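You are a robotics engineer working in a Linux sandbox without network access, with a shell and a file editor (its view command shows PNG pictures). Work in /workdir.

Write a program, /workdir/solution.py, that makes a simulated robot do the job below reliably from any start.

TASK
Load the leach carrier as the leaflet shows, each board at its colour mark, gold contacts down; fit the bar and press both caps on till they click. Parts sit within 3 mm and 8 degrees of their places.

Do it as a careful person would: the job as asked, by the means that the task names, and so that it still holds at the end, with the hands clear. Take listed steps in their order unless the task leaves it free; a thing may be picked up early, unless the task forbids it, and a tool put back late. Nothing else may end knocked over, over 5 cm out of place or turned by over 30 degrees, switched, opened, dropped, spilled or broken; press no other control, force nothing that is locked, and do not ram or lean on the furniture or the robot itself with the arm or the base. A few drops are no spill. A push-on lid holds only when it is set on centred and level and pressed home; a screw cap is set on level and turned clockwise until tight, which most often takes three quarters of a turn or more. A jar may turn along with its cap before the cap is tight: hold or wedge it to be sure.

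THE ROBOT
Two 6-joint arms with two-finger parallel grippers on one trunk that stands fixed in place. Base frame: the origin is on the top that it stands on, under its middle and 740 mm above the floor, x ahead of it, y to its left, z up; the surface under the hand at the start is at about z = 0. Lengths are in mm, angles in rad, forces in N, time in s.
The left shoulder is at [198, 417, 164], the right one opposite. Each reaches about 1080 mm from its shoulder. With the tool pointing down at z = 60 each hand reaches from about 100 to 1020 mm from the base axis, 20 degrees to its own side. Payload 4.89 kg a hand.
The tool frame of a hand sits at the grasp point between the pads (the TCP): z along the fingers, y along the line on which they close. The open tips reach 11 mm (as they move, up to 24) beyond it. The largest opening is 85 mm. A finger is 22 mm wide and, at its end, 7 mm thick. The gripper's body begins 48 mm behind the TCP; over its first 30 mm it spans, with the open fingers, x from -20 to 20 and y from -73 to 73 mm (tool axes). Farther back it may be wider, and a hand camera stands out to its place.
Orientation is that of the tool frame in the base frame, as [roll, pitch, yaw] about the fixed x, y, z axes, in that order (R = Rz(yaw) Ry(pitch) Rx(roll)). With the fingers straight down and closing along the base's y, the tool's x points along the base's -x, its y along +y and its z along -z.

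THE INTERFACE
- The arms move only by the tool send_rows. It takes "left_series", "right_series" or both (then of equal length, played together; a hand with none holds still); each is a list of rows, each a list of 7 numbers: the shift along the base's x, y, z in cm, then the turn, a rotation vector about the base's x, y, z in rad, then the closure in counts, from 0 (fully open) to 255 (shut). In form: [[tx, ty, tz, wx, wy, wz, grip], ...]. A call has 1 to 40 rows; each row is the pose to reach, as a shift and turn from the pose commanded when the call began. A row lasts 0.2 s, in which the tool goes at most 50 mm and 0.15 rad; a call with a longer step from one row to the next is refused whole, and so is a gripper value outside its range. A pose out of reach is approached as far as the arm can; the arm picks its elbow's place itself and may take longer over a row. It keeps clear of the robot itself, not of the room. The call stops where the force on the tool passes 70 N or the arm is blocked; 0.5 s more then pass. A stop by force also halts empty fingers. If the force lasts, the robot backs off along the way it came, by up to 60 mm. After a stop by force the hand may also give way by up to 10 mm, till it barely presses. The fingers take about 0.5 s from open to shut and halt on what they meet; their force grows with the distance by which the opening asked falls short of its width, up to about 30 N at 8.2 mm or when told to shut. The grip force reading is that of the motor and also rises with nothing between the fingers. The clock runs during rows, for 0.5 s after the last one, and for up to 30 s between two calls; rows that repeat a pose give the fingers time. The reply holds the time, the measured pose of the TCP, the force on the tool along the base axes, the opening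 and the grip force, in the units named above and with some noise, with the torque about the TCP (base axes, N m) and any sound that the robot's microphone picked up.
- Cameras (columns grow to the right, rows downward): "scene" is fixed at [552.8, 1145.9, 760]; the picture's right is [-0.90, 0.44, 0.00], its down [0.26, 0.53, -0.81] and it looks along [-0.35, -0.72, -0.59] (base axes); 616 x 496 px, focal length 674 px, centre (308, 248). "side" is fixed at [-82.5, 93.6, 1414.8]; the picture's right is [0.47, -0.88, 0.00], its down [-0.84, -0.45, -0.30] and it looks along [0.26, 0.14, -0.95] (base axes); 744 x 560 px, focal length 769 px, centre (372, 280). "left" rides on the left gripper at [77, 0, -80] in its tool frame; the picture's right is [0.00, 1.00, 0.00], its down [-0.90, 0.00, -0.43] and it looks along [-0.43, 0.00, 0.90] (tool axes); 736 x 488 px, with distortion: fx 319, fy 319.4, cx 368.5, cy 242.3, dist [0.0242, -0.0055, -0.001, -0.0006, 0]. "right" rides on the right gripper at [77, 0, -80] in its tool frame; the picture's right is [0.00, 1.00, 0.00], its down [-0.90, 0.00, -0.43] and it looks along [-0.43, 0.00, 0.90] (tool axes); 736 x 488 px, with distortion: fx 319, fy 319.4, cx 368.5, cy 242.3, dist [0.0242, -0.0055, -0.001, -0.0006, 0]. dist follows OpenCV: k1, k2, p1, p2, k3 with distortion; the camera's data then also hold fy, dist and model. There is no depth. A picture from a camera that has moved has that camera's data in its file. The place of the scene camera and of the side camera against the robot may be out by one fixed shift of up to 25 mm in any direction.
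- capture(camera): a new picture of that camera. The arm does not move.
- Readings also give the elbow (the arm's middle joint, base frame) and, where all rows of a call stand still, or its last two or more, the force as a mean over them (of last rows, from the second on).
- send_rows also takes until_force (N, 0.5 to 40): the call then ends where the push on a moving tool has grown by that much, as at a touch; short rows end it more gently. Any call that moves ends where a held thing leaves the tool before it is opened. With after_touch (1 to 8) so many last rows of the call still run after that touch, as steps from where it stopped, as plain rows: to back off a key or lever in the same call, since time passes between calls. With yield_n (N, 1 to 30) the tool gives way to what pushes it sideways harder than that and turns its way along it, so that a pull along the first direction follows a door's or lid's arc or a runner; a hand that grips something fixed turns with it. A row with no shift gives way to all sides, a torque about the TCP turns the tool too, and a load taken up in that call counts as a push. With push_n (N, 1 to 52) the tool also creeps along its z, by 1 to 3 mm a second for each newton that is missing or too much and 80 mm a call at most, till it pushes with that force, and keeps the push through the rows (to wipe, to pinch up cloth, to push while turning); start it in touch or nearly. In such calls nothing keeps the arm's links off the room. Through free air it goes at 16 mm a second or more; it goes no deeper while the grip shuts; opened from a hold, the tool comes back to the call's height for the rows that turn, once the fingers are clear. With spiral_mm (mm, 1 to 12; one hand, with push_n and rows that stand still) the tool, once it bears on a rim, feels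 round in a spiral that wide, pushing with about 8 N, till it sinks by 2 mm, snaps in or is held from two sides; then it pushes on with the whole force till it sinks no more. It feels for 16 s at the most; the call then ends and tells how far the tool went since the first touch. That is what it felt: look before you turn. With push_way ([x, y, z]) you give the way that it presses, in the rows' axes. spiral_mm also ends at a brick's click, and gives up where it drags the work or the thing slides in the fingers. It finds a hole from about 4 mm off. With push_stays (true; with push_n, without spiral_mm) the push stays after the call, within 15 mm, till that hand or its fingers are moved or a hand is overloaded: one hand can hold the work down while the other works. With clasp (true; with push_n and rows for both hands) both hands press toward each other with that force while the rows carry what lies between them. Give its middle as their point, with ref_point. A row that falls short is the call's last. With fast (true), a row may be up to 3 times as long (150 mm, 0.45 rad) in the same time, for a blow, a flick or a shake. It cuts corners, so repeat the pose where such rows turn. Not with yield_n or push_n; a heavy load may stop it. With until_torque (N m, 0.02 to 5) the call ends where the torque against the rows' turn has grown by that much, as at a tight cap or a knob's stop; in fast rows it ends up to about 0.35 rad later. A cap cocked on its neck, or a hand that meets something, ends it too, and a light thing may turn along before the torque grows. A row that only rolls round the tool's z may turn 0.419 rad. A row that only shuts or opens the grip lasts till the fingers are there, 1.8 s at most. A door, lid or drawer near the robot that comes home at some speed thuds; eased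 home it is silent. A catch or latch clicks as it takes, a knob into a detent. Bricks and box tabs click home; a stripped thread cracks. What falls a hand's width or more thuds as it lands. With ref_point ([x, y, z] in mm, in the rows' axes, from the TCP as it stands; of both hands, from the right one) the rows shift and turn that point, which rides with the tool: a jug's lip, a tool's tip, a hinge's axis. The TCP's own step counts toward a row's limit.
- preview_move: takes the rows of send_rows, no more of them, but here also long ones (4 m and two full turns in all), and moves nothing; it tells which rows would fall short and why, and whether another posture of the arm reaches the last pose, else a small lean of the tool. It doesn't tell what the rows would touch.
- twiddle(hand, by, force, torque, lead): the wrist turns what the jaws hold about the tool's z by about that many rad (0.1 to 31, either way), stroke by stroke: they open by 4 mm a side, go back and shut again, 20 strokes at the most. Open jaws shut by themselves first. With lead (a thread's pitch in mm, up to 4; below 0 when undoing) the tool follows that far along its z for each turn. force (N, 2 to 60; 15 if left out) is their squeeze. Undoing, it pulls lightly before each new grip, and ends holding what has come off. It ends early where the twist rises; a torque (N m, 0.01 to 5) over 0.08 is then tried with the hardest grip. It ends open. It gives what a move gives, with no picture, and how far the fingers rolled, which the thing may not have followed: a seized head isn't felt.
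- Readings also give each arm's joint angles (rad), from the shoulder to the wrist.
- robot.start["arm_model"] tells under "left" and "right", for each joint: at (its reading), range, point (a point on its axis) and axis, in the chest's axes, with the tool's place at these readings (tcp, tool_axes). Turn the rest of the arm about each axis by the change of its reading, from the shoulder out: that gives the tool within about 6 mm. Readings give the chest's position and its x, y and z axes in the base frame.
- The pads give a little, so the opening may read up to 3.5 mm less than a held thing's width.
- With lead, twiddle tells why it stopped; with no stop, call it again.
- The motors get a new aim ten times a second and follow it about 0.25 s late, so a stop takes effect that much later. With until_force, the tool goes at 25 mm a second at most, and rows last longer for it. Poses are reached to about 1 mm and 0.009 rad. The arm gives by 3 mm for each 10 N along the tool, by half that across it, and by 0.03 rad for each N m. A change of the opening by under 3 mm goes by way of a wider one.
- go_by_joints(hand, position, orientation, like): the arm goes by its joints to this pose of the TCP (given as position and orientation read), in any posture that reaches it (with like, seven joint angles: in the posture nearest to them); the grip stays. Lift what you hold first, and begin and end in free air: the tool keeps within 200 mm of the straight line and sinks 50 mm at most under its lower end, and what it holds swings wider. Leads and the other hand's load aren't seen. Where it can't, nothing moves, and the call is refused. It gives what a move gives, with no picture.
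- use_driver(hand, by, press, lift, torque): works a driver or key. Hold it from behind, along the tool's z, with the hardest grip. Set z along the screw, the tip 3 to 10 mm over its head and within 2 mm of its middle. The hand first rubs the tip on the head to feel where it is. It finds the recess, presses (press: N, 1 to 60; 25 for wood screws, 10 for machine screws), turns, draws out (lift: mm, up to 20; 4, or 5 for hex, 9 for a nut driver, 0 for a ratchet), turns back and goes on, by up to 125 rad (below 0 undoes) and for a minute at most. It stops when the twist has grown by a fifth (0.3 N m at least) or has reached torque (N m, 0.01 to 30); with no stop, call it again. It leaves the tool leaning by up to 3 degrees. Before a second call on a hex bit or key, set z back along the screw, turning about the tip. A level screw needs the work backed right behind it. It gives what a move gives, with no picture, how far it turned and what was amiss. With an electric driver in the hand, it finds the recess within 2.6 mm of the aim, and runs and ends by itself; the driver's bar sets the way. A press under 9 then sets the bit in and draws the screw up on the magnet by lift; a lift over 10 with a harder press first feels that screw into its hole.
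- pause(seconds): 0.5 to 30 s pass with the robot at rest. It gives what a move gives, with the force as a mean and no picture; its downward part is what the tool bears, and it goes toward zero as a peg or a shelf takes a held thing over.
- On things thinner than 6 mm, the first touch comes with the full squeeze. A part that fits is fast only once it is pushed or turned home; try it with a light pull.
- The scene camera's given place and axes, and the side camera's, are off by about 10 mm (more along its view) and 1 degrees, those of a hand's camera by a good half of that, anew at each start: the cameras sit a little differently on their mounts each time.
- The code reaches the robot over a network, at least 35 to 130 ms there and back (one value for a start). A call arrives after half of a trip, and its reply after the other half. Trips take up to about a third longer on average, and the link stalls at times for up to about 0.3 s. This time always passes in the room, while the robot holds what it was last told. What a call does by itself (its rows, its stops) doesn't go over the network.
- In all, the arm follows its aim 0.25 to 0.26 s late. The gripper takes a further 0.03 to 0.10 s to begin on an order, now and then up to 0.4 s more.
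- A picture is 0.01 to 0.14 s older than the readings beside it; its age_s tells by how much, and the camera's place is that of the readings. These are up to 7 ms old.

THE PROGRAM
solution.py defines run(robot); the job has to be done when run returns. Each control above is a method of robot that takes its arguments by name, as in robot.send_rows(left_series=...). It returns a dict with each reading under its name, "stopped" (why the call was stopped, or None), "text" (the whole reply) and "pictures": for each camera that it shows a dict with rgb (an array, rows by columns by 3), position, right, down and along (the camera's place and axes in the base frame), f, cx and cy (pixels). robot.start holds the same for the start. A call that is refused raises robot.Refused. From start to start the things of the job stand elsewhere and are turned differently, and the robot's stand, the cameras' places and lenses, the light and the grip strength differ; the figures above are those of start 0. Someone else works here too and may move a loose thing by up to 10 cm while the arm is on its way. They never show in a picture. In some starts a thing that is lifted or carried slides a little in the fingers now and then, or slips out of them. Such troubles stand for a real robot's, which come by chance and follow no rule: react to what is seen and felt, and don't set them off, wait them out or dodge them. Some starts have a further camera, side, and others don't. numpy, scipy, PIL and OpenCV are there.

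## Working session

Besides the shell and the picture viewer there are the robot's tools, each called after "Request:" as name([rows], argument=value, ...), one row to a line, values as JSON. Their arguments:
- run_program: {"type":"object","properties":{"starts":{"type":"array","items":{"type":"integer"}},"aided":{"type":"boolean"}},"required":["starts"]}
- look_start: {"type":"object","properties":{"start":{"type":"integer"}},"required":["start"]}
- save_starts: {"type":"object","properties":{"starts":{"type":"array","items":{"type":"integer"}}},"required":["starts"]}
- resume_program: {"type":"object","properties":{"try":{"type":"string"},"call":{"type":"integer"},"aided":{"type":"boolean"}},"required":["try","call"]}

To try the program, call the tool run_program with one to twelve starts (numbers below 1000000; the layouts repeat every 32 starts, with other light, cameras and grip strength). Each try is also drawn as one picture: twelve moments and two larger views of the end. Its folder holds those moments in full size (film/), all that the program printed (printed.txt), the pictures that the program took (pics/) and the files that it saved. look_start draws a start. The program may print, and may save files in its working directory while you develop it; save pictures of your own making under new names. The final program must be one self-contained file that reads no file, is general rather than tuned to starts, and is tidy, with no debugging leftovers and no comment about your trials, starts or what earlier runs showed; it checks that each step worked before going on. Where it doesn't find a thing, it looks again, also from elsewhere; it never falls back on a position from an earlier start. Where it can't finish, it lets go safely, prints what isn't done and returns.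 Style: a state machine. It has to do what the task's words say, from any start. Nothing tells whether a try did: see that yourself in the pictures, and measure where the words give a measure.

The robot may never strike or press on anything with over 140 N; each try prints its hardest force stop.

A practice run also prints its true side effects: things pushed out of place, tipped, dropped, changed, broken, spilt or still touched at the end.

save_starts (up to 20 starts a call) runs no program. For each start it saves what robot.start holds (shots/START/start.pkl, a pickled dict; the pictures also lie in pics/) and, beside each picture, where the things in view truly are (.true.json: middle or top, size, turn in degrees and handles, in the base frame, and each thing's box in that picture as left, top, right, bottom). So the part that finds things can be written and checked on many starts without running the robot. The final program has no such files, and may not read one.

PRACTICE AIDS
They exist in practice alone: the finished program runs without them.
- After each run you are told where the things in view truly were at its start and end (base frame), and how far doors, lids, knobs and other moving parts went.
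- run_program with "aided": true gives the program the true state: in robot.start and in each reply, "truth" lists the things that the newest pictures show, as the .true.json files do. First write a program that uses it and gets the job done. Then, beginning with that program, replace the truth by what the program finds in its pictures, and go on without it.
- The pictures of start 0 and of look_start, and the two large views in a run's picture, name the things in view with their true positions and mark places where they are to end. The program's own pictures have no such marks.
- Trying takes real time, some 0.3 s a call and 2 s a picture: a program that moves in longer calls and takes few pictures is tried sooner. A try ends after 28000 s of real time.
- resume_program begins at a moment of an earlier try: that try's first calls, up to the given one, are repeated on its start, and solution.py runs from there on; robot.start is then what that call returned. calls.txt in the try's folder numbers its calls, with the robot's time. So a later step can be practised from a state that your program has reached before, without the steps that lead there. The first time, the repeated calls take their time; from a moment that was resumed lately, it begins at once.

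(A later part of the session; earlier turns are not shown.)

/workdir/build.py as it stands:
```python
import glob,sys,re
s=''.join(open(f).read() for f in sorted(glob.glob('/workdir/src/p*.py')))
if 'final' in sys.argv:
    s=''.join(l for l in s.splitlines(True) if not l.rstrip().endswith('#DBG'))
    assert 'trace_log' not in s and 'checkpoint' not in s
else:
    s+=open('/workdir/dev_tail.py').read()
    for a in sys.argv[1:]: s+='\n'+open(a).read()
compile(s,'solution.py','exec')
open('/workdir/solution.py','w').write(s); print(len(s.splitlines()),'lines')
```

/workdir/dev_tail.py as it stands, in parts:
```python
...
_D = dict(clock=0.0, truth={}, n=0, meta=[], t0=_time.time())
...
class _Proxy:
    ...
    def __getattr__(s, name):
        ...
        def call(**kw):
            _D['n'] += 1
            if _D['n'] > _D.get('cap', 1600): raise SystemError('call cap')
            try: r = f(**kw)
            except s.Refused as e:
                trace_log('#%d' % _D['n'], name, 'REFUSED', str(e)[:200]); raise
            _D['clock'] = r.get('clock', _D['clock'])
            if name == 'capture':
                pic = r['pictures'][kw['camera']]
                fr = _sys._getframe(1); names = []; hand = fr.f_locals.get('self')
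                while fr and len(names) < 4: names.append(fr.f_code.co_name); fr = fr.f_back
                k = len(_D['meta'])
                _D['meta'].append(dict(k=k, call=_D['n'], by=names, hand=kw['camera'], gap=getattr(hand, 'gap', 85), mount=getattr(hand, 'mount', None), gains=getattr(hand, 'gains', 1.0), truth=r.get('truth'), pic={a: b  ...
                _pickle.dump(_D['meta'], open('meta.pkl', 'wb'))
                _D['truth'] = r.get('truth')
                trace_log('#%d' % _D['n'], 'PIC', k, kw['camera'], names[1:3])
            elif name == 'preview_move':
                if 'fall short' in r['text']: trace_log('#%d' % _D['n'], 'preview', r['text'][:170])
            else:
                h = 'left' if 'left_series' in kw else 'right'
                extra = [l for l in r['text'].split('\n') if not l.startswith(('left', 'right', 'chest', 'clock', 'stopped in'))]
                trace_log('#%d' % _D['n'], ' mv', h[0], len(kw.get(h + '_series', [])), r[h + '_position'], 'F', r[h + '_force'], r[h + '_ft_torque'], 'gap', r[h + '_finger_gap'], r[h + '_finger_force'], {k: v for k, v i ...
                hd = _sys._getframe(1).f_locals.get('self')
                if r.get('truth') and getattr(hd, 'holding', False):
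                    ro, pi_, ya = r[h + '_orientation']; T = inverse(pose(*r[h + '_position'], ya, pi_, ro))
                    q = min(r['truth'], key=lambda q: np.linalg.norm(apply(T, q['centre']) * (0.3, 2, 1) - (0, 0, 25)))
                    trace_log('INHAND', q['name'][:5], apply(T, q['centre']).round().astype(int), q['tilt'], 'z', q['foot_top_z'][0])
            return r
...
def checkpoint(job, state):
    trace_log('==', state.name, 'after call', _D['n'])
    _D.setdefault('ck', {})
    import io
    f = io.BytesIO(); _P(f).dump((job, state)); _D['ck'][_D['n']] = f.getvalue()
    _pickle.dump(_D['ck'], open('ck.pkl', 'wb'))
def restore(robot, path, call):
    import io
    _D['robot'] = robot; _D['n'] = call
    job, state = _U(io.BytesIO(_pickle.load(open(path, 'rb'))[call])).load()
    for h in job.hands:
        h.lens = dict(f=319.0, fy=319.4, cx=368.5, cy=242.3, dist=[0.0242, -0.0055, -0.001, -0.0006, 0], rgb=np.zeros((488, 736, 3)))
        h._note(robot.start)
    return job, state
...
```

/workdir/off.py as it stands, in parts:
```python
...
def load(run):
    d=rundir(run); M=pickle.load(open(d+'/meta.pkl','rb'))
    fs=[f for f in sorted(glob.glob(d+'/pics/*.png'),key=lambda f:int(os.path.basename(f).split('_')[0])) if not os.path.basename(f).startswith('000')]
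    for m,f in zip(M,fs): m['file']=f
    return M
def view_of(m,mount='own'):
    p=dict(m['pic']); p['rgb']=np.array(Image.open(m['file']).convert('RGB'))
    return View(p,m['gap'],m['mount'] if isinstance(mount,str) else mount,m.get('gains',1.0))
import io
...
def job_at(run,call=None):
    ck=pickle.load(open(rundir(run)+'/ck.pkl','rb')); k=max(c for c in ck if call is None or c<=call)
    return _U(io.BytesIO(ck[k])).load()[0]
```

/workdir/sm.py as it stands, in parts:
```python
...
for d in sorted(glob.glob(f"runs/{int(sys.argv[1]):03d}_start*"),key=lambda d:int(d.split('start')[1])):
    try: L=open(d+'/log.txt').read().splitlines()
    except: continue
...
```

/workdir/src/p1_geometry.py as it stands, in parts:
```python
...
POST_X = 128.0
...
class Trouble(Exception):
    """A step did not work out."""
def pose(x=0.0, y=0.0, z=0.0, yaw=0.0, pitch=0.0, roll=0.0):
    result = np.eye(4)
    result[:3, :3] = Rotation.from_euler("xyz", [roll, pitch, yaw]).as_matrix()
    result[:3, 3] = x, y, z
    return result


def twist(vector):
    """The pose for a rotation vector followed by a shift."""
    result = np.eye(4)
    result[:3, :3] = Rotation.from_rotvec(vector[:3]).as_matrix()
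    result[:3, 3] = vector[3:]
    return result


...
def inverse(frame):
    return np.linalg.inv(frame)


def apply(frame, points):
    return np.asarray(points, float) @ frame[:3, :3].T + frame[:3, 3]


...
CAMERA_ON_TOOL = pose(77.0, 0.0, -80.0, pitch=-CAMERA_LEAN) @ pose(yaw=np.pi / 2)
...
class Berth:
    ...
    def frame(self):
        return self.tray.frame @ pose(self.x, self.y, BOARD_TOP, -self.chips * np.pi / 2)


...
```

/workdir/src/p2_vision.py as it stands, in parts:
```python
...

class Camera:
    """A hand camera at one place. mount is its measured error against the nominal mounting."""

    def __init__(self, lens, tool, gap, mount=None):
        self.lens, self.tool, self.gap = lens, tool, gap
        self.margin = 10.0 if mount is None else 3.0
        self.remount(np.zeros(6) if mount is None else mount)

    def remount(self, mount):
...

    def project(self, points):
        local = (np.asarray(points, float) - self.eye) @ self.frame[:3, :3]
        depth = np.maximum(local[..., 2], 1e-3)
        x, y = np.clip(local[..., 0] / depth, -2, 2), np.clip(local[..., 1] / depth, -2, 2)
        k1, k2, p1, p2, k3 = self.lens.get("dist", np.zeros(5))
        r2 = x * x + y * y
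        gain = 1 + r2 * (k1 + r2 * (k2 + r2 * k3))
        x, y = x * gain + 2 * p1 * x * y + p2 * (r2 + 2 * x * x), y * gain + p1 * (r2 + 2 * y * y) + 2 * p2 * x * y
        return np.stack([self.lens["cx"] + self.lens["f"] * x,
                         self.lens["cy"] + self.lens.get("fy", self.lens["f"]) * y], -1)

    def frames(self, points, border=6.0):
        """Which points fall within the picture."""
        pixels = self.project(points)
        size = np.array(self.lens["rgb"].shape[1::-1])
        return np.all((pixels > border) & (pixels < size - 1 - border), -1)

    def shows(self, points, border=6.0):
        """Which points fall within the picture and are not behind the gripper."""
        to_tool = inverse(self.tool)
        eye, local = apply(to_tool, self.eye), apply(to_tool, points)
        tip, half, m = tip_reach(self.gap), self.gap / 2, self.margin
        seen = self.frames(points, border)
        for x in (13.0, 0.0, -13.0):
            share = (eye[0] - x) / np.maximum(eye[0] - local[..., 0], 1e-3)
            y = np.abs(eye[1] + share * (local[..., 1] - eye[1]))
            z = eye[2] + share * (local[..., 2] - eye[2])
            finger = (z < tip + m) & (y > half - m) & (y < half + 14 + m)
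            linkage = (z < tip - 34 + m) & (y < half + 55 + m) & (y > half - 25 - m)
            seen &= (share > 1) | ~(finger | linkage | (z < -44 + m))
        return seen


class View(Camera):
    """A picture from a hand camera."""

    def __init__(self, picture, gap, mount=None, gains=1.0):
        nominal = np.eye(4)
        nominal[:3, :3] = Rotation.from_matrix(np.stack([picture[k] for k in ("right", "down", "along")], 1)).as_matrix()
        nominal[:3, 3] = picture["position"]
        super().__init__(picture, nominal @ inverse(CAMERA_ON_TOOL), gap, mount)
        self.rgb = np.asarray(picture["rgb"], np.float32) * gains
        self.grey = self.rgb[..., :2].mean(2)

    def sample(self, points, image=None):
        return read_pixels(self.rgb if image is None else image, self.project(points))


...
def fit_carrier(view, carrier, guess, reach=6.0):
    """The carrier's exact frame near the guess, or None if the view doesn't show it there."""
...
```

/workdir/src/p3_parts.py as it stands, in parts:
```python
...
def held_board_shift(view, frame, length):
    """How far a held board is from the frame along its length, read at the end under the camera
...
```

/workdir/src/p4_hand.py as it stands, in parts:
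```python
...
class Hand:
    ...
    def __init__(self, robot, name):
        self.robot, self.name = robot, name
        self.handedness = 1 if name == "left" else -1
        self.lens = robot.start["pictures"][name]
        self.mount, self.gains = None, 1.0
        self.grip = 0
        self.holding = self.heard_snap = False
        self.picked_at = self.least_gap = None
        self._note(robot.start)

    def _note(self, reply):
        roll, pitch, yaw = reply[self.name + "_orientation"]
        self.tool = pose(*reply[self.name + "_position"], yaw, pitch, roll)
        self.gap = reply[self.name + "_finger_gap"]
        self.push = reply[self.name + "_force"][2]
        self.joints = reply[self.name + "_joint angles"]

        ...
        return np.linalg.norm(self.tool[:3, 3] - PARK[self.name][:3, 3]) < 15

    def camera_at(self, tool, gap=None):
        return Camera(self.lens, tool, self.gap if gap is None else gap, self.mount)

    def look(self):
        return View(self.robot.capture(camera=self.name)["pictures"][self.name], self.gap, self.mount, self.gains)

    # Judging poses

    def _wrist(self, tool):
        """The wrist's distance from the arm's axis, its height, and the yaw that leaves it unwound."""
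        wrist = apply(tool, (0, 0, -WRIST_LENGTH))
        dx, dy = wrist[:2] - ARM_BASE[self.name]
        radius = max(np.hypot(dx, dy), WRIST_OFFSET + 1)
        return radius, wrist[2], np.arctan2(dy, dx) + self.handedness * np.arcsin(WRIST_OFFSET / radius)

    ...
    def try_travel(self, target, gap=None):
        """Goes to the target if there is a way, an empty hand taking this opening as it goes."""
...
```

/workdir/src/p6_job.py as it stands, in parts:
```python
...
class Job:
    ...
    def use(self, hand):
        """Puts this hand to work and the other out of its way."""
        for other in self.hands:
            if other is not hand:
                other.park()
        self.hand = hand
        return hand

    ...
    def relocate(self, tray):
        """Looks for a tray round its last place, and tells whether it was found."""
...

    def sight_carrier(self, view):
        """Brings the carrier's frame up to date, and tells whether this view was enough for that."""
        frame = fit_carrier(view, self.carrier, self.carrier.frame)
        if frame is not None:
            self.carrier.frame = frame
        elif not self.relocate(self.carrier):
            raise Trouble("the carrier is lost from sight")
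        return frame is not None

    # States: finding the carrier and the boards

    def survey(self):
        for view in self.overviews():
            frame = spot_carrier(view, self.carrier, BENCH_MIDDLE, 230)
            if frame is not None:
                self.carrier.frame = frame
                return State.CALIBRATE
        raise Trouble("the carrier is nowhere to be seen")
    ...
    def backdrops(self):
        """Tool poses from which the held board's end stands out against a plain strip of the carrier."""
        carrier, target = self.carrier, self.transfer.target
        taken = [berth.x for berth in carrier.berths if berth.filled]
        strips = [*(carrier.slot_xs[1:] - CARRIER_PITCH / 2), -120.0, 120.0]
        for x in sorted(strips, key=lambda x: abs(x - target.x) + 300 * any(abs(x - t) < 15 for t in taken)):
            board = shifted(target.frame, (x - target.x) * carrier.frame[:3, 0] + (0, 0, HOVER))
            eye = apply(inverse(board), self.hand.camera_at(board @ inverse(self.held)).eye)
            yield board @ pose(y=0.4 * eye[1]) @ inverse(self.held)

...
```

```bash
cd /workdir && python3 - <<'E'
import re
p='src/p2_vision.py'; s=open(p).read()
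a=s.index('class Camera:'); b=s.index('    def project(self')
s=s[:a]+'''class View:
    """A picture from a hand camera. mount is the camera's measured error against the place that it reports."""

    def __init__(self, picture, tool, gap, mount=None, gains=1.0):
        self.lens, self.tool, self.gap = picture, tool, gap
        self.rgb = np.asarray(picture["rgb"], np.float32) * gains
        self.grey = self.rgb[..., :2].mean(2)
        self.reported = pose(*picture["position"])
        self.reported[:3, :3] = Rotation.from_matrix(np.stack([picture[k] for k in ("right", "down", "along")], 1)).as_matrix()
        self.margin = 10.0 if mount is None else 3.0
        self.remount(np.zeros(6) if mount is None else mount)

    def remount(self, mount):
        self.frame = self.reported @ twist(mount)
        self.eye = self.frame[:3, 3]

'''+s[b:]
a=s.index('    def frames(self'); b=s.index('    def shows(self')
s=s[:a]+s[b:]
s=s.replace('''        seen = self.frames(points, border)
''','''        pixels, size = self.project(points), np.array(self.grey.shape[::-1])
        seen = np.all((pixels > border) & (pixels < size - 1 - border), -1)
''')
a=s.index('\n\nclass View(Camera):'); b=s.index('    def sample(self')
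s=s[:a]+'\n'+s[b:]
open(p,'w').write(s)

p='src/p4_hand.py'; s=open(p).read()
s=s.replace('''        self.lens = robot.start["pictures"][name]
''','')
a=s.index('    def camera_at('); b=s.index('    # Judging poses')
s=s[:a]+'''    def eye_at(self, tool):
        return (tool @ CAMERA_ON_TOOL @ twist(self.mount))[:3, 3]

    def look(self):
        reply = self.robot.capture(camera=self.name)
        self._note(reply)
        return View(reply["pictures"][self.name], self.tool, self.gap, self.mount, self.gains)

'''+s[b:]
open(p,'w').write(s)

p='src/p6_job.py'; s=open(p).read()
s=s.replace("self.hand.camera_at(board @ inverse(self.held)).eye)","self.hand.eye_at(board @ inverse(self.held)))")
open(p,'w').write(s)

p='dev_tail.py'; s=open(p).read()
s=s.replace("truth=r.get('truth'), pic=","tool=pose(*r[kw['camera'] + '_position'], *r[kw['camera'] + '_orientation'][::-1]), truth=r.get('truth'), pic=")
s=s.replace("""        h.lens = dict(f=319.0, fy=319.4, cx=368.5, cy=242.3, dist=[0.0242, -0.0055, -0.001, -0.0006, 0], rgb=np.zeros((488, 736, 3)))
""","")
open(p,'w').write(s)
p='off.py'; s=open(p).read()
s=s.replace("    return View(p,m['gap'],","    return View(p,m['tool'] if 'tool' in m else old_tool(p),m['gap'],")
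s+='''
def old_tool(p):
    n=pose(*p['position']); n[:3,:3]=Rotation.from_matrix(np.stack([p[k] for k in ("right","down","along")],1)).as_matrix(); return n@inverse(CAMERA_ON_TOOL)
'''
open(p,'w').write(s)
E
grep -n "" runs/033_start20/calls.txt | sed -n 226,228p | cut -c1-400
cat > t15.py <<'E'
exec(open('off.py').read())
def trace_log(*a): pass
for d in sorted(glob.glob('runs/033_start*')):
    run='33:'+d.split('start')[1]; M=load(run); last={}; E={'left':[],'right':[]}; prev=None
    for l in open(d+'/log.txt'):
        w=l.split()
        if w[2:3]==['mv']: last[w[3]]=np.array(eval(l[l.index('['):l.index(']')+1]))
        if w[2:3]==['PIC']: prev=int(w[3]),last.get(w[4][0])
        if w[1:3]==['end','shift'] and w[3]!='None':
            m=M[prev[0]]; v=view_of(m); job=job_at(run,m['call']); L=job.transfer.target.length
            T=v.tool.copy(); T[:3,3]=prev[1]
            side=np.sign(apply(inverse(v.tool@job.held),v.eye)[0])
            b=held_board_shift(v,T@job.held,L)
            if b is not None: E[m['hand']].append((side*float(w[3]),side*b))
    print(run,*[f"{h} n={len(e)} {np.median(e,0).round(2)} " for h,e in E.items() if e])
E
export OMP_NUM_THREADS=1 OPENBLAS_NUM_THREADS=1; python3 t15.py
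```

```text
226:226 329.4 s capture
227:227 329.5 s preview_move
228:228 330.8 s send_rows
33:16 left n=14 [-0.2 -0.9] 
33:17 left n=15 [-3.7 -3.6]  right n=5 [-2.2 -2.5] 
33:18 left n=15 [-0.5 -0.9]  right n=1 [1.8 2.1] 
33:19 left n=15 [-3.7 -3.7]  right n=4 [-2.4  -2.55] 
33:20 left n=4 [-0.75 -0.95]  right n=16 [-4.85 -1.7 ] 
33:21 left n=16 [-1.   -1.05]  right n=2 [0.5  0.65] 
33:22 left n=19 [-3.8 -4.2] 
33:23 left n=15 [-4.4 -4.4]  right n=3 [-0.5 -0.8] 
33:64 left n=13 [-0.9 -1. ]  right n=2 [-1.25 -1.45] 
33:68 left n=16 [-1.3  -1.95] 
33:71 left n=15 [-0.3 -1.1] 
33:77 left n=17 [-0.8 -1.7] 
```

```bash
cd /workdir && for s in 22 23 17; do echo "== $s"; grep "top end\|end shift\|PLAN\|HEIGHT\|calibrated" runs/033_start$s/log.txt | awk '/calibrated/{print;next} /PLAN/{printf "\n%s %s g%s%s ",$3,$4,$(NF-3),$(NF-2);next} {printf "| %s %s ",$3,$4}' | cut -c1-150; done
```

```text
== 22
   31.8 calibrated 3 4 [-0.002, 0.0162, -0.0106, 3.1165, -3.0697, 6.0518] [266.7   64.35] -2.26 [0.16, 0.13, 0.19, 0.14]
   60.5 calibrated 4 4 [-0.0093, -0.0058, -0.0047, -1.4649, -1.5195, 1.7606] [267.28  64.24] -2.23 [0.25, 0.12, 0.21, 0.14]

left yellow g[0.0. | end -0.75 | shift -1.0 | True -0.14 
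left yellow g[-0.-0. | end -1.0 | shift 1.5 | True -0.22 
left green g[0.0. | end -0.5 | shift -0.8 | True -0.2 
left green g[0.0. | end 0.25 | shift -1.7 | True -0.35 
left green g[33.-0. | end 2.0 | shift -4.1 | shift -4.2 | True -0.22 
left blue g[0.0. | end -0.75 | shift -0.5 | True -0.22 
left blue g[0.0. | end 3.25 | shift -3.9 | shift -3.8 | True -0.03 
left blue g[0.0. | end -1.0 | shift -0.8 | True -0.2 
left blue g[0.0. | end 3.5 | shift -5.2 | shift -5.2 | True -0.2 
left blue g[0.0. | end -1.0 | shift -0.8 | True -0.2 
left blue g[0.0. | end 2.75 | shift -4.3 | shift -4.2 | True -0.2 
left red g[0.0. | end 0.25 | shift -1.8 | True -0.12 
left red g[0.0. | end -0.5 | shift -0.6 | True -0.22 
left red g[33.-0. | end 3.0 | shift -4.7 | shift -4.7 | True -0.22 | True 0.18 | True 3.55 | True 3.57 
== 23
   32.5 calibrated 2 4 [-0.0007, 0.0029, 0.0084, 0.321, -10.4217, 13.9955] [227.68 108.12] -81.14 [0.23, 0.14, 0.22, 0.13]
   58.3 calibrated 4 4 [0.0062, -0.004, 0.0056, -6.0201, -7.1111, 2.1958] [227.93 107.68] -81.14 [0.16, 0.13, 0.18, 0.11]

left yellow g[-0.-0. | end -3.75 | shift 1.3 | True -0.2 
left yellow g[-0.-0. | end -2.75 
left yellow g[-0.-0. | end -2.0 | shift 1.6 | True -0.2 
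left green g[0.0. | end -3.0 | shift -1.7 | True -0.13 
left green g[0.0. | end -1.75 | shift -2.9 | True 3.68 | True 2.12 | True -0.35 
left green g[33.-0. | end 4.25 | shift -7.3 | shift -7.4 | True 5.48 | True 3.95 | True -0.2 
left blue g[0.0. | end -3.5 | shift None | shift -1.4 | True -0.2 
left blue g[-5.0. | end 0.0 | shift -4.4 | shift -4.5 | True 2.11 | True 3.96 | True -0.4 
left blue g[0.0. | end -18.0 | shift -3.3 | True -0.35 
left blue g[0.0. | end 2.75 | shift -5.9 | shift -5.8 | True -0.3 
left blue g[0.0. 
left blue g[0.0. | end -18.0 | shift -1.9 | True -0.32 
left blue g[0.0. | end 4.5 | shift -5.6 | shift -5.6 | True 5.7 | True 3.4 | True -0.3 
left red g[0.0. | end -3.25 | shift 1.1 | True -0.04 
right red g[0.0. | end -3.75 | shift -0.5 | True -0.2 
right red g[0.0. | end -0.25 | shift -0.8 | True -0.3 | True 0.0 | True 3.43 | True 3.26 
== 17
   31.9 calibrated 4 4 [-0.0019, 0.0062, 0.0088, -3.2921, -2.0188, -10.2062] [326.09 129.23] -83.74 [0.21, 0.09, 0.2, 0.12]
   56.7 calibrated 3 4 [-0.0009, -0.0004, -0.0023, 6.3145, -1.5886, 6.717] [325.7 128.9] -84.02 [0.16, 0.09, 0.13, 0.1]

left yellow g[-0.-0. | end -8.75 | shift 1.3 | True -0.13 
left yellow g[-0.-0. | end -2.75 | shift 1.2 | True -0.3 
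left green g[-12.0. | end -9.75 | shift -0.5 | True -0.2 
left green g[0.0. | end -7.5 | shift -1.9 | True -0.21 
left green g[33.-0. | end 0.75 | shift -4.3 | shift -4.3 | True 5.52 | True 3.82 | True -0.02 
left blue g[0.0. | end -18.0 | shift -9.3 | shift -9.3 | True -0.24 
right blue g[-0.-0. | end 12.25 | shift -9.3 | shift -9.3 | True 4.5 | True 2.56 | True 4.48 | True 2.48 | True -0.34 
right blue g[20.0. | end -2.0 | shift -2.2 | True -0.2 
right blue g[-0.-0. | end 7.0 | shift -0.8 | True -0.35 
left blue g[0.0. | end -18.0 | shift -3.7 | shift -3.7 | True -0.22 
left blue g[0.0. | end 1.25 | shift -4.2 | shift -4.2 | True -0.24 
left red g[-12.0. | end -9.0 | shift -0.4 | True -0.22 
left red g[-12.0. | end -8.75 | shift -0.7 | True -0.33 
right red g[33.-0. | end 0.25 | shift -4.2 | shift -4.2 | True -0.32 | True 0.08 | True 3.37 | True 3.4 
```

```bash
cd /workdir && python3 - <<'E'
p='src/p6_job.py'; s=open(p).read()
a=s.index('    def sight_carrier('); b=s.index('    # States: finding')
s=s[:a]+'''    def sight_carrier(self, view):
        """Brings the carrier's frame up to date, looking again from above if this view is not enough for that.
        Tells whether the hand at work can go on from this view."""
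        hand, before = self.hand, self.carrier.frame
        frame = fit_carrier(view, self.carrier, before)
        if frame is not None:
            self.carrier.frame = frame
            return True
        if not self.relocate(self.carrier):
            raise Trouble("the carrier is lost from sight")
        ends = [(-POST_X, 0.0, 0.0), (POST_X, 0.0, 0.0)]
        return np.abs(apply(before, ends) - apply(self.carrier.frame, ends)).max() < 3.0 and self.use(hand).try_travel(view.tool)

'''+s[b:]
open(p,'w').write(s)
p='dev_tail.py'; s=open(p).read()
s=s.replace("""                trace_log('#%d' % _D['n'], 'PIC', k, kw['camera'], names[1:3])
""","""                trace_log('#%d' % _D['n'], 'PIC', k, kw['camera'], names[1:3])
                job = _D.get('job')
                if r.get('truth') and names[1] in ('insert_board', 'pick_board'):
                    T = _D['meta'][-1]['tool']; F = T @ job.held if names[1] == 'insert_board' else job.transfer.source.frame
                    q = min(r['truth'], key=lambda q: np.linalg.norm(apply(inverse(F), q['centre']) - (0, 0, -15)))
                    trace_log('TRUE', names[1][:4], (apply(inverse(F), q['centre']) + (0, 0, 15)).round(1), q['tilt'])
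""")
s=s.replace("    trace_log('==', state.name","    _D['job'] = job\n    trace_log('==', state.name")
open(p,'w').write(s)
E
python3 build.py
```

```text
2208 lines
```

Request:
run_program(starts=[17,20,23], aided=true)

```text
start 17: the program ran to its end; ended at 8 s after 5 calls; force stops 0; side effects: none; picture: runs/034_start17/film.png
truly, at the start (base frame, mm): leach carrier middle [326.0, 129.0, 29.0], turned 96.0 degrees; green desktop board middle [319.0, 402.0, 23.0], turned 3.0 degrees; green desktop board middle [324.0, 314.0, 23.0], turned 3.0 degrees; green desktop board middle [441.0, -116.0, 23.0], turned -27.0 degrees; yellow divider middle [322.0, 336.0, 23.0], turned 3.0 degrees; blue laptop board middle [284.0, 378.0, 23.0], turned 3.0 degrees; blue laptop board middle [356.0, 382.0, 23.0], turned 3.0 degrees; blue laptop board middle [419.0, -80.0, 23.0], turned -27.0 degrees; blue laptop board middle [483.0, -113.0, 23.0], turned -27.0 degrees; blue laptop board middle [379.0, -158.0, 23.0], turned -27.0 degrees; blue laptop board middle [443.0, -191.0, 23.0], turned -27.0 degrees; yellow divider middle [431.0, -136.0, 23.0], turned -27.0 degrees; red desktop board middle [318.0, 424.0, 23.0], turned 3.0 degrees; red desktop board middle [321.0, 358.0, 23.0], turned 3.0 degrees; red desktop board middle [421.0, -155.0, 23.0], turned -27.0 degrees; grey clamp bar middle [451.0, 145.0, 24.0], turned -90.0 degrees
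truly, at the end (base frame, mm): leach carrier middle [326.0, 129.0, 29.0], turned 96.0 degrees; green desktop board middle [319.0, 402.0, 23.0], turned 3.0 degrees; green desktop board middle [324.0, 314.0, 23.0], turned 3.0 degrees; green desktop board middle [441.0, -116.0, 23.0], turned -27.0 degrees; yellow divider middle [322.0, 336.0, 23.0], turned 3.0 degrees; blue laptop board middle [284.0, 378.0, 23.0], turned 3.0 degrees; blue laptop board middle [356.0, 382.0, 23.0], turned 3.0 degrees; blue laptop board middle [419.0, -80.0, 23.0], turned -27.0 degrees; blue laptop board middle [483.0, -113.0, 23.0], turned -27.0 degrees; blue laptop board middle [379.0, -158.0, 23.0], turned -27.0 degrees; blue laptop board middle [443.0, -191.0, 23.0], turned -27.0 degrees; yellow divider middle [431.0, -136.0, 23.0], turned -27.0 degrees; red desktop board middle [318.0, 424.0, 23.0], turned 3.0 degrees; red desktop board middle [321.0, 358.0, 23.0], turned 3.0 degrees; red desktop board middle [421.0, -155.0, 23.0], turned -27.0 degrees; grey clamp bar middle [451.0, 145.0, 24.0], turned -90.0 degrees
^^
  File "solution.py", line 1550, in overviews
    yield from self.views([PARK["left"]], self.hands[:1])
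  File "solution.py", line 1546, in views
    yield hand.look()
          ~~~~~~~~~^^
  File "solution.py", line 1065, in look
    reply = self.robot.capture(camera=self.name)
  File "solution.py", line 2155, in call
    _D['meta'].append(dict(k=k, call=_D['n'], by=names, hand=kw['camera'], gap=getattr(hand, 'gap', 85), mount=getattr(hand, 'mount', None), gains=getattr(hand, 'gains', 1.0), tool=pose(*r[kw['camera'] + '_position'], *r[kw['camera'] + '_orientation'][::-1]), truth=r.get('truth'), pic={a: b for a, b in pic.items() if a != 'rgb'}))
                                                                                                                                                                                           ~^^^^^^^^^^^^^^^^^^^^^^^^^^^^
KeyError: 'left_position'

calls 5 pics 0 real 4

start 20: the program ran to its end; ended at 9 s after 5 calls; force stops 0; side effects: none; picture: runs/034_start20/film.png
truly, at the start (base frame, mm): leach carrier middle [174.0, 121.0, 29.0], turned -92.0 degrees; green desktop board middle [312.0, 424.0, 23.0], turned 8.0 degrees; green desktop board middle [324.0, 336.0, 23.0], turned 8.0 degrees; green desktop board middle [414.0, -109.0, 23.0], turned 16.0 degrees; yellow divider middle [321.0, 358.0, 23.0], turned 8.0 degrees; blue laptop board middle [280.0, 397.0, 23.0], turned 8.0 degrees; blue laptop board middle [351.0, 407.0, 23.0], turned 8.0 degrees; blue laptop board middle [374.0, -97.0, 23.0], turned 16.0 degrees; blue laptop board middle [443.0, -78.0, 23.0], turned 16.0 degrees; blue laptop board middle [397.0, -182.0, 23.0], turned 16.0 degrees; blue laptop board middle [467.0, -163.0, 23.0], turned 16.0 degrees; yellow divider middle [420.0, -130.0, 23.0], turned 16.0 degrees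; red desktop board middle [309.0, 445.0, 23.0], turned 8.0 degrees; red desktop board middle [318.0, 380.0, 23.0], turned 8.0 degrees; red desktop board middle [426.0, -151.0, 23.0], turned 16.0 degrees; grey clamp bar middle [438.0, 198.0, 24.0], turned -91.0 degrees
truly, at the end (base frame, mm): leach carrier middle [174.0, 121.0, 29.0], turned -92.0 degrees; green desktop board middle [312.0, 424.0, 23.0], turned 8.0 degrees; green desktop board middle [324.0, 336.0, 23.0], turned 8.0 degrees; green desktop board middle [414.0, -109.0, 23.0], turned 16.0 degrees; yellow divider middle [321.0, 358.0, 23.0], turned 8.0 degrees; blue laptop board middle [280.0, 397.0, 23.0], turned 8.0 degrees; blue laptop board middle [351.0, 407.0, 23.0], turned 8.0 degrees; blue laptop board middle [374.0, -97.0, 23.0], turned 16.0 degrees; blue laptop board middle [443.0, -78.0, 23.0], turned 16.0 degrees; blue laptop board middle [397.0, -182.0, 23.0], turned 16.0 degrees; blue laptop board middle [467.0, -163.0, 23.0], turned 16.0 degrees; yellow divider middle [420.0, -130.0, 23.0], turned 16.0 degrees; red desktop board middle [309.0, 445.0, 23.0], turned 8.0 degrees; red desktop board middle [318.0, 380.0, 23.0], turned 8.0 degrees; red desktop board middle [426.0, -151.0, 23.0], turned 16.0 degrees; grey clamp bar middle [438.0, 198.0, 24.0], turned -91.0 degrees
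^^
  File "solution.py", line 1550, in overviews
    yield from self.views([PARK["left"]], self.hands[:1])
  File "solution.py", line 1546, in views
    yield hand.look()
          ~~~~~~~~~^^
  File "solution.py", line 1065, in look
    reply = self.robot.capture(camera=self.name)
  File "solution.py", line 2155, in call
    _D['meta'].append(dict(k=k, call=_D['n'], by=names, hand=kw['camera'], gap=getattr(hand, 'gap', 85), mount=getattr(hand, 'mount', None), gains=getattr(hand, 'gains', 1.0), tool=pose(*r[kw['camera'] + '_position'], *r[kw['camera'] + '_orientation'][::-1]), truth=r.get('truth'), pic={a: b for a, b in pic.items() if a != 'rgb'}))
                                                                                                                                                                                           ~^^^^^^^^^^^^^^^^^^^^^^^^^^^^
KeyError: 'left_position'

calls 5 pics 0 real 5

start 23: the program ran to its end; ended at 9 s after 5 calls; force stops 0; side effects: none; picture: runs/034_start23/film.png
truly, at the start (base frame, mm): leach carrier middle [228.0, 108.0, 29.0], turned -81.0 degrees; green desktop board middle [335.0, 404.0, 23.0], turned -3.0 degrees; green desktop board middle [331.0, 316.0, 23.0], turned -3.0 degrees; green desktop board middle [379.0, -135.0, 23.0], turned -25.0 degrees; yellow divider middle [332.0, 338.0, 23.0], turned -3.0 degrees; blue laptop board middle [298.0, 383.0, 23.0], turned -3.0 degrees; blue laptop board middle [370.0, 380.0, 23.0], turned -3.0 degrees; blue laptop board middle [355.0, -100.0, 23.0], turned -25.0 degrees; blue laptop board middle [420.0, -130.0, 23.0], turned -25.0 degrees; blue laptop board middle [318.0, -179.0, 23.0], turned -25.0 degrees; blue laptop board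 middle [383.0, -210.0, 23.0], turned -25.0 degrees; yellow divider middle [369.0, -155.0, 23.0], turned -25.0 degrees; red desktop board middle [336.0, 426.0, 23.0], turned -3.0 degrees; red desktop board middle [333.0, 360.0, 23.0], turned -3.0 degrees; red desktop board middle [360.0, -175.0, 23.0], turned -25.0 degrees; grey clamp bar middle [416.0, 121.0, 24.0], turned 83.0 degrees
truly, at the end (base frame, mm): leach carrier middle [228.0, 108.0, 29.0], turned -81.0 degrees; green desktop board middle [335.0, 404.0, 23.0], turned -3.0 degrees; green desktop board middle [331.0, 316.0, 23.0], turned -3.0 degrees; green desktop board middle [379.0, -135.0, 23.0], turned -25.0 degrees; yellow divider middle [332.0, 338.0, 23.0], turned -3.0 degrees; blue laptop board middle [298.0, 383.0, 23.0], turned -3.0 degrees; blue laptop board middle [370.0, 380.0, 23.0], turned -3.0 degrees; blue laptop board middle [355.0, -100.0, 23.0], turned -25.0 degrees; blue laptop board middle [420.0, -130.0, 23.0], turned -25.0 degrees; blue laptop board middle [318.0, -179.0, 23.0], turned -25.0 degrees; blue laptop board middle [383.0, -210.0, 23.0], turned -25.0 degrees; yellow divider middle [369.0, -155.0, 23.0], turned -25.0 degrees; red desktop board middle [336.0, 426.0, 23.0], turned -3.0 degrees; red desktop board middle [333.0, 360.0, 23.0], turned -3.0 degrees; red desktop board middle [360.0, -175.0, 23.0], turned -25.0 degrees; grey clamp bar middle [416.0, 121.0, 24.0], turned 83.0 degrees
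^^
  File "solution.py", line 1550, in overviews
    yield from self.views([PARK["left"]], self.hands[:1])
  File "solution.py", line 1546, in views
    yield hand.look()
          ~~~~~~~~~^^
  File "solution.py", line 1065, in look
    reply = self.robot.capture(camera=self.name)
  File "solution.py", line 2155, in call
    _D['meta'].append(dict(k=k, call=_D['n'], by=names, hand=kw['camera'], gap=getattr(hand, 'gap', 85), mount=getattr(hand, 'mount', None), gains=getattr(hand, 'gains', 1.0), tool=pose(*r[kw['camera'] + '_position'], *r[kw['camera'] + '_orientation'][::-1]), truth=r.get('truth'), pic={a: b for a, b in pic.items() if a != 'rgb'}))
                                                                                                                                                                                           ~^^^^^^^^^^^^^^^^^^^^^^^^^^^^
KeyError: 'left_position'

calls 5 pics 0 real 4
```

```bash
cd /workdir && python3 - <<'E'
p='src/p4_hand.py'; s=open(p).read()
s=s.replace('''        reply = self.robot.capture(camera=self.name)
        self._note(reply)
        return View(reply["pictures"][self.name], self.tool, self.gap, self.mount, self.gains)
''','''        picture = self.robot.capture(camera=self.name)["pictures"][self.name]
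        return View(picture, self.tool, self.gap, self.mount, self.gains)
''')
open(p,'w').write(s)
p='dev_tail.py'; s=open(p).read()
s=s.replace("tool=pose(*r[kw['camera'] + '_position'], *r[kw['camera'] + '_orientation'][::-1]),","tool=getattr(hand, 'tool', None),")
open(p,'w').write(s)
E
python3 build.py
```

```text
2207 lines
```

Request:
run_program(starts=[17,20,23], aided=true)

```text
start 17: the program ran to its end; ended at 870 s after 599 calls; force stops 0; side effects: none; picture: runs/035_start17/film.png
truly, at the start (base frame, mm): leach carrier middle [326.0, 129.0, 29.0], turned 96.0 degrees; green desktop board middle [319.0, 402.0, 23.0], turned 3.0 degrees; green desktop board middle [324.0, 314.0, 23.0], turned 3.0 degrees; green desktop board middle [441.0, -116.0, 23.0], turned -27.0 degrees; yellow divider middle [322.0, 336.0, 23.0], turned 3.0 degrees; blue laptop board middle [284.0, 378.0, 23.0], turned 3.0 degrees; blue laptop board middle [356.0, 382.0, 23.0], turned 3.0 degrees; blue laptop board middle [419.0, -80.0, 23.0], turned -27.0 degrees; blue laptop board middle [483.0, -113.0, 23.0], turned -27.0 degrees; blue laptop board middle [379.0, -158.0, 23.0], turned -27.0 degrees; blue laptop board middle [443.0, -191.0, 23.0], turned -27.0 degrees; yellow divider middle [431.0, -136.0, 23.0], turned -27.0 degrees; red desktop board middle [318.0, 424.0, 23.0], turned 3.0 degrees; red desktop board middle [321.0, 358.0, 23.0], turned 3.0 degrees; red desktop board middle [421.0, -155.0, 23.0], turned -27.0 degrees; grey clamp bar middle [451.0, 145.0, 24.0], turned -90.0 degrees
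truly, at the end (base frame, mm): leach carrier middle [326.0, 129.0, 29.0], turned 96.0 degrees; green desktop board middle [335.0, 49.0, 23.0], turned -174.0 degrees; green desktop board middle [332.0, 69.0, 23.0], turned -174.0 degrees; green desktop board middle [337.0, 29.0, 23.0], turned -174.0 degrees; yellow divider middle [331.0, 89.0, 23.0], turned -174.0 degrees; blue laptop board middle [365.0, 113.0, 23.0], turned -174.0 degrees; blue laptop board middle [292.0, 105.0, 23.0], turned -174.0 degrees; blue laptop board middle [363.0, 133.0, 23.0], turned -174.0 degrees; blue laptop board middle [289.0, 145.0, 23.0], turned -174.0 degrees; blue laptop board middle [360.0, 153.0, 23.0], turned -174.0 degrees; blue laptop board middle [291.0, 125.0, 23.0], turned -174.0 degrees; yellow divider middle [323.0, 168.0, 23.0], turned 6.0 degrees; red desktop board middle [319.0, 189.0, 23.0], turned -174.0 degrees; red desktop board middle [318.0, 207.0, 23.0], turned -174.0 degrees; red desktop board middle [315.0, 228.0, 23.0], turned -174.0 degrees; grey clamp bar middle [327.0, 129.0, 63.0], turned -84.0 degrees
PICK_BOARD: a part slipped out of the fingers
PICK_BOARD: a part slipped out of the fingers
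The carrier is loaded and closed.
calls 599 pics 80 real 600

start 20: the program ran to its end; ended at 783 s after 565 calls; force stops 0; side effects: none; picture: runs/035_start20/film.png
truly, at the start (base frame, mm): leach carrier middle [174.0, 121.0, 29.0], turned -92.0 degrees; green desktop board middle [312.0, 424.0, 23.0], turned 8.0 degrees; green desktop board middle [324.0, 336.0, 23.0], turned 8.0 degrees; green desktop board middle [414.0, -109.0, 23.0], turned 16.0 degrees; yellow divider middle [321.0, 358.0, 23.0], turned 8.0 degrees; blue laptop board middle [280.0, 397.0, 23.0], turned 8.0 degrees; blue laptop board middle [351.0, 407.0, 23.0], turned 8.0 degrees; blue laptop board middle [374.0, -97.0, 23.0], turned 16.0 degrees; blue laptop board middle [443.0, -78.0, 23.0], turned 16.0 degrees; blue laptop board middle [397.0, -182.0, 23.0], turned 16.0 degrees; blue laptop board middle [467.0, -163.0, 23.0], turned 16.0 degrees; yellow divider middle [420.0, -130.0, 23.0], turned 16.0 degrees; red desktop board middle [309.0, 445.0, 23.0], turned 8.0 degrees; red desktop board middle [318.0, 380.0, 23.0], turned 8.0 degrees; red desktop board middle [426.0, -151.0, 23.0], turned 16.0 degrees; grey clamp bar middle [438.0, 198.0, 24.0], turned -91.0 degrees
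truly, at the end (base frame, mm): leach carrier middle [174.0, 121.0, 29.0], turned -92.0 degrees; green desktop board middle [175.0, 202.0, 23.0], turned -2.0 degrees; green desktop board middle [175.0, 181.0, 23.0], turned -1.0 degrees; green desktop board middle [177.0, 221.0, 23.0], turned -2.0 degrees; yellow divider middle [174.0, 162.0, 23.0], turned -2.0 degrees; blue laptop board middle [139.0, 142.0, 23.0], turned -2.0 degrees; blue laptop board middle [210.0, 101.0, 23.0], turned -2.0 degrees; blue laptop board middle [138.0, 122.0, 23.0], turned -2.0 degrees; blue laptop board middle [209.0, 121.0, 23.0], turned -2.0 degrees; blue laptop board middle [137.0, 102.0, 23.0], turned -1.0 degrees; blue laptop board middle [210.0, 140.0, 23.0], turned -2.0 degrees; yellow divider middle [173.0, 83.0, 23.0], turned -2.0 degrees; red desktop board middle [172.0, 61.0, 23.0], turned -2.0 degrees; red desktop board middle [173.0, 41.0, 23.0], turned -2.0 degrees; red desktop board middle [172.0, 22.0, 23.0], turned -2.0 degrees; grey clamp bar middle [174.0, 121.0, 63.0], turned -91.0 degrees
The carrier is loaded and closed.
calls 565 pics 69 real 549

start 23: the program ran to its end; ended at 1089 s after 755 calls; force stops 0; side effects: none; picture: runs/035_start23/film.png
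truly, at the start (base frame, mm): leach carrier middle [228.0, 108.0, 29.0], turned -81.0 degrees; green desktop board middle [335.0, 404.0, 23.0], turned -3.0 degrees; green desktop board middle [331.0, 316.0, 23.0], turned -3.0 degrees; green desktop board middle [379.0, -135.0, 23.0], turned -25.0 degrees; yellow divider middle [332.0, 338.0, 23.0], turned -3.0 degrees; blue laptop board middle [298.0, 383.0, 23.0], turned -3.0 degrees; blue laptop board middle [370.0, 380.0, 23.0], turned -3.0 degrees; blue laptop board middle [355.0, -100.0, 23.0], turned -25.0 degrees; blue laptop board middle [420.0, -130.0, 23.0], turned -25.0 degrees; blue laptop board middle [318.0, -179.0, 23.0], turned -25.0 degrees; blue laptop board middle [383.0, -210.0, 23.0], turned -25.0 degrees; yellow divider middle [369.0, -155.0, 23.0], turned -25.0 degrees; red desktop board middle [336.0, 426.0, 23.0], turned -3.0 degrees; red desktop board middle [333.0, 360.0, 23.0], turned -3.0 degrees; red desktop board middle [360.0, -175.0, 23.0], turned -25.0 degrees; grey clamp bar middle [416.0, 121.0, 24.0], turned 83.0 degrees
truly, at the end (base frame, mm): leach carrier middle [227.0, 108.0, 29.0], turned -81.0 degrees; green desktop board middle [215.0, 187.0, 23.0], turned 9.0 degrees; green desktop board middle [219.0, 167.0, 23.0], turned 9.0 degrees; green desktop board middle [212.0, 207.0, 23.0], turned 9.0 degrees; yellow divider middle [234.0, 68.0, 23.0], turned -171.0 degrees; blue laptop board middle [262.0, 113.0, 23.0], turned 9.0 degrees; blue laptop board middle [259.0, 133.0, 23.0], turned 9.0 degrees; blue laptop board middle [189.0, 122.0, 23.0], turned 9.0 degrees; blue laptop board middle [265.0, 93.0, 23.0], turned 9.0 degrees; blue laptop board middle [194.0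, 82.0, 23.0], turned 9.0 degrees; blue laptop board middle [191.0, 102.0, 23.0], turned 9.0 degrees; yellow divider middle [222.0, 147.0, 23.0], turned -171.0 degrees; red desktop board middle [236.0, 48.0, 23.0], turned 9.0 degrees; red desktop board middle [239.0, 28.0, 23.0], turned 9.0 degrees; red desktop board middle [243.0, 9.0, 23.0], turned 9.0 degrees; grey clamp bar middle [354.0, 129.0, 12.0], turned 81.0 degrees
PICK_BOARD: a part slipped out of the fingers
PICK_BAR: a part slipped out of the fingers
CHECK_BAR: the bar is not on its posts
CHECK_BAR: the bar is not on its posts
CHECK_BAR: the bar is not on its posts
CHECK_BAR: the bar is not on its posts
CHECK_BAR: the bar is not on its posts
CHECK_BAR: the bar is not on its posts
CHECK_BAR: the bar is not on its posts
CHECK_BAR: the bar is not on its posts
CHECK_BAR: the bar is not on its posts
CHECK_BAR: the bar is not on its posts
CHECK_BAR: the bar is not on its posts
Not done: the bar, a cap, a cap
calls 755 pics 136 real 694
```

```bash
cd /workdir && cat > t16.sh <<'E'
for s in ${@:2}; do echo "== $s"; grep "top end\|end shift\|PLAN\|HEIGHT\|TRUE" runs/0$1_start$s/log.txt | sed 's/\[ */[/g' | awk '/PLAN/{printf "\n%s %s g%s ",substr($3,1,1),substr($4,1,1),$(NF-3);next} /TRUE/{printf "| T%s %s %s %s ",$4,$5,$6,$7;next} {printf "| %s %s ",$3,$4}' | cut -c1-190; done
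E
bash t16.sh 35 17 20 23
```

```text
== 17

l y g[0. | T[-2.7 -0.3 0. ] | end -2.75 
l y g[0. | T[-2.7 -0.3 0. ] | end -2.5 | T[-0.1 -0.3 0.1] 0 | shift -0.2 | T[-0.6 -0.1 0.1] 0 | True -0.03 
l y g[-0. | T[2.2 -0.7 0. ] | end -1.5 | T[-0.1 -0.3 -0.1] 0 | shift 0.8 | T[-0. -0.2 -0.1] 0 | True -0.12 
l g g[0. | T[-3.2 -0.3 0. ] | end -1.75 | T[-1.1 -0.2 0.3] 0 | shift -0.9 | T[-0.2 -0.2 -0. ] | True -0.12 
l g g[0. | T[-2.7 -2.2 0. ] | end -1.5 | T[-0.7 0.1 -1.1] 0 | shift -0.9 | T[-0.1 0.3 -1.5] 0 | True -0.03 
l g g[33. | T[-2. 0.4 0. ] | end 2.25 | T[-4.4 -0.2 -0. ] | shift -4.5 | T[-4. 0.3 0.4] 0 | shift -4.1 | T[-0.5 0.4 0.3] 0 | True -0.12 
l b g[0. | T[-2.4 -4.5 0. ] | end -2.25 
l b g[0. | T[-3.2 -0.4 0. ] | end -2.75 | T[-0.9 -0.1 0.4] 0 | shift -0.8 | T[-0. 0.5 -3.4] 1 | True 4.48 | True 2.58 | True -0.12 
r b g[-0. | T[-2.9 -0.2 0. ] | end 5.25 | T[3.2 -0.4 -0.2] 0 | shift 2.8 | T[0.5 0.5 0.4] 0 | True -0.32 
r b g[20. | T[-2.2 0.6 0. ] | end -18.0 | T[-1.8 -0. -0.1] 1 | shift -2.8 | T[0.6 0.1 0.4] 0 | True -0.23 
r b g[-0. | T[-1.5 1.6 0. ] | end 5.25 | T[3.7 -0.2 0.5] 0 | shift 3.8 | T[3.7 -0.1 -0.1] 1 | shift 3.5 | T[0.1 -0.3 0.6] 0 | True 4.4 | True 2.9 | True -0.1 
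r b g[0. | T[-2. 2.5 0. ] | end -0.75 
r b g[0. | T[-1.1 5.2 0. ] | end 0.0 
r b g[0. | T[2.5 0.3 0. ] | end 3.5 | T[-1.1 -0. -5.5] 1 | shift 0.5 | T[-1.7 0.4 -5. ] | True 5.76 | True 8.17 | True -0.22 
r b g[-0. | T[2.7 -0. 0. ] | end -2.0 | T[0. 0.1 0.5] 0 | shift 0.3 | T[-0. -0.5 0.5] 0 | True -0.32 
r r g[12. | T[-2.3 0.6 0. ] | end 2.5 | T[-0.4 0.1 -0.3] 0 | shift -0.1 | T[0.2 0.1 0.2] 0 | True -0.14 
r r g[-0. | T[-2.8 0.7 0. ] | end 2.75 | T[0.2 -0.4 0.7] 1 | shift -0.1 | T[0.1 -0.1 0.2] 0 | True -0.12 
r r g[33. | T[2.1 1.1 0. ] | end 5.5 | T[-3.2 0.4 -3.1] 4 | shift -2.9 | T[0. 0.4 -3.3] 4 | True -0.23 | True 0.08 | True 3.55 | True 3.26 
== 20

l y g[0. | T[0.6 0.4 0. ] | end 1.0 | T[-0.5 -0.6 0.2] 0 | shift -0.8 | T[0.4 -0.3 0.1] 0 | True -0.1 
l y g[-0. | T[-0.9 0.6 0. ] | end 2.0 | T[0.5 -0.1 0.4] 0 | shift 0.9 | T[0.5 0.3 0.6] 0 | True -0.3 
l g g[-12. | T[0.3 -0.2 0. ] | end 0.25 | T[-0.1 -0. -0.1] 0 | shift 0.8 | T[-1. -0.4 0. ] | True 4.35 | True 2.97 | True 4.28 | True 3.08 | True -0.15 
l g g[0. | T[0.7 0.6 0. ] | end 1.5 | T[-1.4 0.2 -0.4] 0 | shift -1.4 | T[-0.1 0.1 -0.2] 0 | True 0.0 
r g g[33. | T[-1.3 -1.1 0. ] | end 0.25 | T[-0.8 0.3 0.1] 1 | shift -1.1 | T[-0.2 -0. 0.3] 0 | True -0.2 
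r b g[0. | T[-0. 0.1 0. ] | end 1.0 | T[-1.2 -0.2 0.1] 0 | shift -0.9 | T[0.1 -0.3 -0.4] 0 | True -0.12 
r b g[-0. | T[-0.1 0.1 0. ] | end 0.75 | T[1.5 -0.4 -0.4] 0 | shift 1.2 | T[-0.3 -0.3 -0.1] 0 | True -0.12 
r b g[0. | T[-0.4 -0.6 0. ] | end 0.5 | T[-1.3 0.3 -0. ] | shift -1.8 | T[0.9 0.5 -0.2] 0 | True -0.35 
r b g[0. | T[-1.1 -1.2 0. ] | end 0.0 | T[-0.5 -0.3 0.3] 1 | shift -0.7 | T[0.2 -0.1 -0.1] 0 | True -0.12 
r b g[0. | T[-0.6 -0.7 0. ] | end 2.75 | T[-3.4 -0. -0. ] | shift -3.7 | T[-3.3 0.3 -0.4] 0 | shift -3.1 | T[0.3 0.4 0.3] 0 | True -0.42 
r b g[0. | T[-1. -0.4 0. ] | end 3.0 | T[-3.9 0.5 0.8] 0 | shift -4.3 | T[-4.5 0.1 0.3] 0 | shift -4.3 | T[0.6 0.2 0.5] 0 | True -0.1 
r r g[5. | T[0.4 0.6 0. ] | end 0.0 | T[0.5 -0.6 0. ] | shift 0.2 | T[-0.3 -0.4 0.3] 1 | True -0.24 
r r g[-0. | T[-0.2 2.4 0. ] | end 0.75 | T[1.1 0.3 0.5] 0 | shift 1.0 | T[-0.7 0.2 -0.1] 0 | True -0.12 
l r g[-40. | T[-0.4 -0.8 0. ] | end 2.0 | T[1.2 -0.2 -0.4] 0 | shift 1.4 | T[0.6 0.3 0.3] 0 | True 1.19 | True 2.88 | True -0.33 | True -0.22 | True 3.48 | True 3.31 
== 23

l y g[-0. | T[2.1 -0.5 0. ] | end -1.75 | T[1. -0.2 0.3] 0 | shift 1.3 | T[-0.9 0.3 0.1] 0 | True -0.2 
l y g[-0. | T[3.6 -0.8 0. ] | end -2.25 
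l y g[-0. | T[4.5 -0.3 0. ] | end -3.25 | T[1. 0.2 0.3] 0 | shift 1.7 | T[-0.4 -0.1 -0.1] 0 | True -0.32 
l g g[0. | T[-2.3 0.4 0. ] | end -0.25 | T[-1.9 0.1 -0.5] 0 | shift -1.9 | T[0.3 0.2 0. ] | True -0.34 
l g g[0. | T[-2.1 0.5 0. ] | end 0.5 | T[-2.4 -0. -0.1] 0 | shift -2.1 | T[0.1 -0.3 0.1] 0 | True -0.04 
l g g[33. | T[-3.3 -1.4 0. ] | end 2.0 | T[-5.8 0.2 0.4] 0 | shift -6.1 | T[-5.9 0.1 0.3] 0 | shift -5.7 | T[0.4 0.2 0.4] 0 | True -0.35 
l b g[0. | T[-2.3 -1.1 0. ] | end -1.0 | T[-1.6 -0. -0.1] 0 | shift -1.0 | T[-0.2 0.1 -0.3] 0 | True -0.32 
l b g[-5. | T[-2. -2. 0.] 0 | end 1.0 | T[-2.5 -0.4 -4.1] 1 | shift -1.5 | T[-1.6 -0.1 -3.4] 1 | True 6.11 | True 3.31 | True -0.25 
l b g[0. | T[-3. -2.6 0. ] | end -18.0 | T[-3.5 0.3 0.6] 0 | shift -3.5 | T[0.4 -0.4 0. ] | True -0.22 
l b g[0. | T[-2.7 -3.2 0. ] | end 2.75 | T[-5.7 0.3 -0.4] 0 | shift -6.2 | T[-5.8 -0.2 0.4] 0 | shift -6.1 | T[-0.2 0. 0.5] 0 | True -0.15 
l b g[0. | T[-2.8 -3.4 0. ] | end -18.0 | T[-3.4 -0.2 0.2] 0 | shift -3.3 | T[-0.1 0.1 -0.3] 0 | True -0.22 
l b g[0. | T[-3. -3.1 0. ] | end 2.0 | T[-5.8 0.5 0.4] 0 | shift -5.8 | T[-5.2 -0.3 0.7] 0 | shift -5.4 | T[-0. 0.3 0.3] 0 | True -0.18 
l r g[0. | T[-2.2 -2.6 0. ] | end -0.25 | T[-1.9 0. 0.3] 0 | shift -1.9 | T[-0.1 0.1 -0.1] 0 | True -0.32 
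l r g[0. | T[-2. -4.5 0. ] | end 0.25 
l r g[0. | T[-0.2 0.6 0. ] | end 2.25 | T[-2.5 -0. 0.3] 1 | shift -2.4 | T[0.1 0.5 -0. ] | True -0.25 
l r g[-33. | T[-2.7 -4.3 0. ] | end 7.0 
l r g[-33. | T[-0.9 1.1 0. ] | end 7.5 | T[6.5 0.2 0.1] 0 | shift 6.5 | T[6.6 0.2 -0. ] | shift 6.7 | T[-0.8 -0.5 -0.4] 0 | True -0.42 | False -2.6 | False -4.4 | False -4.3 | False -3.53 | 
```

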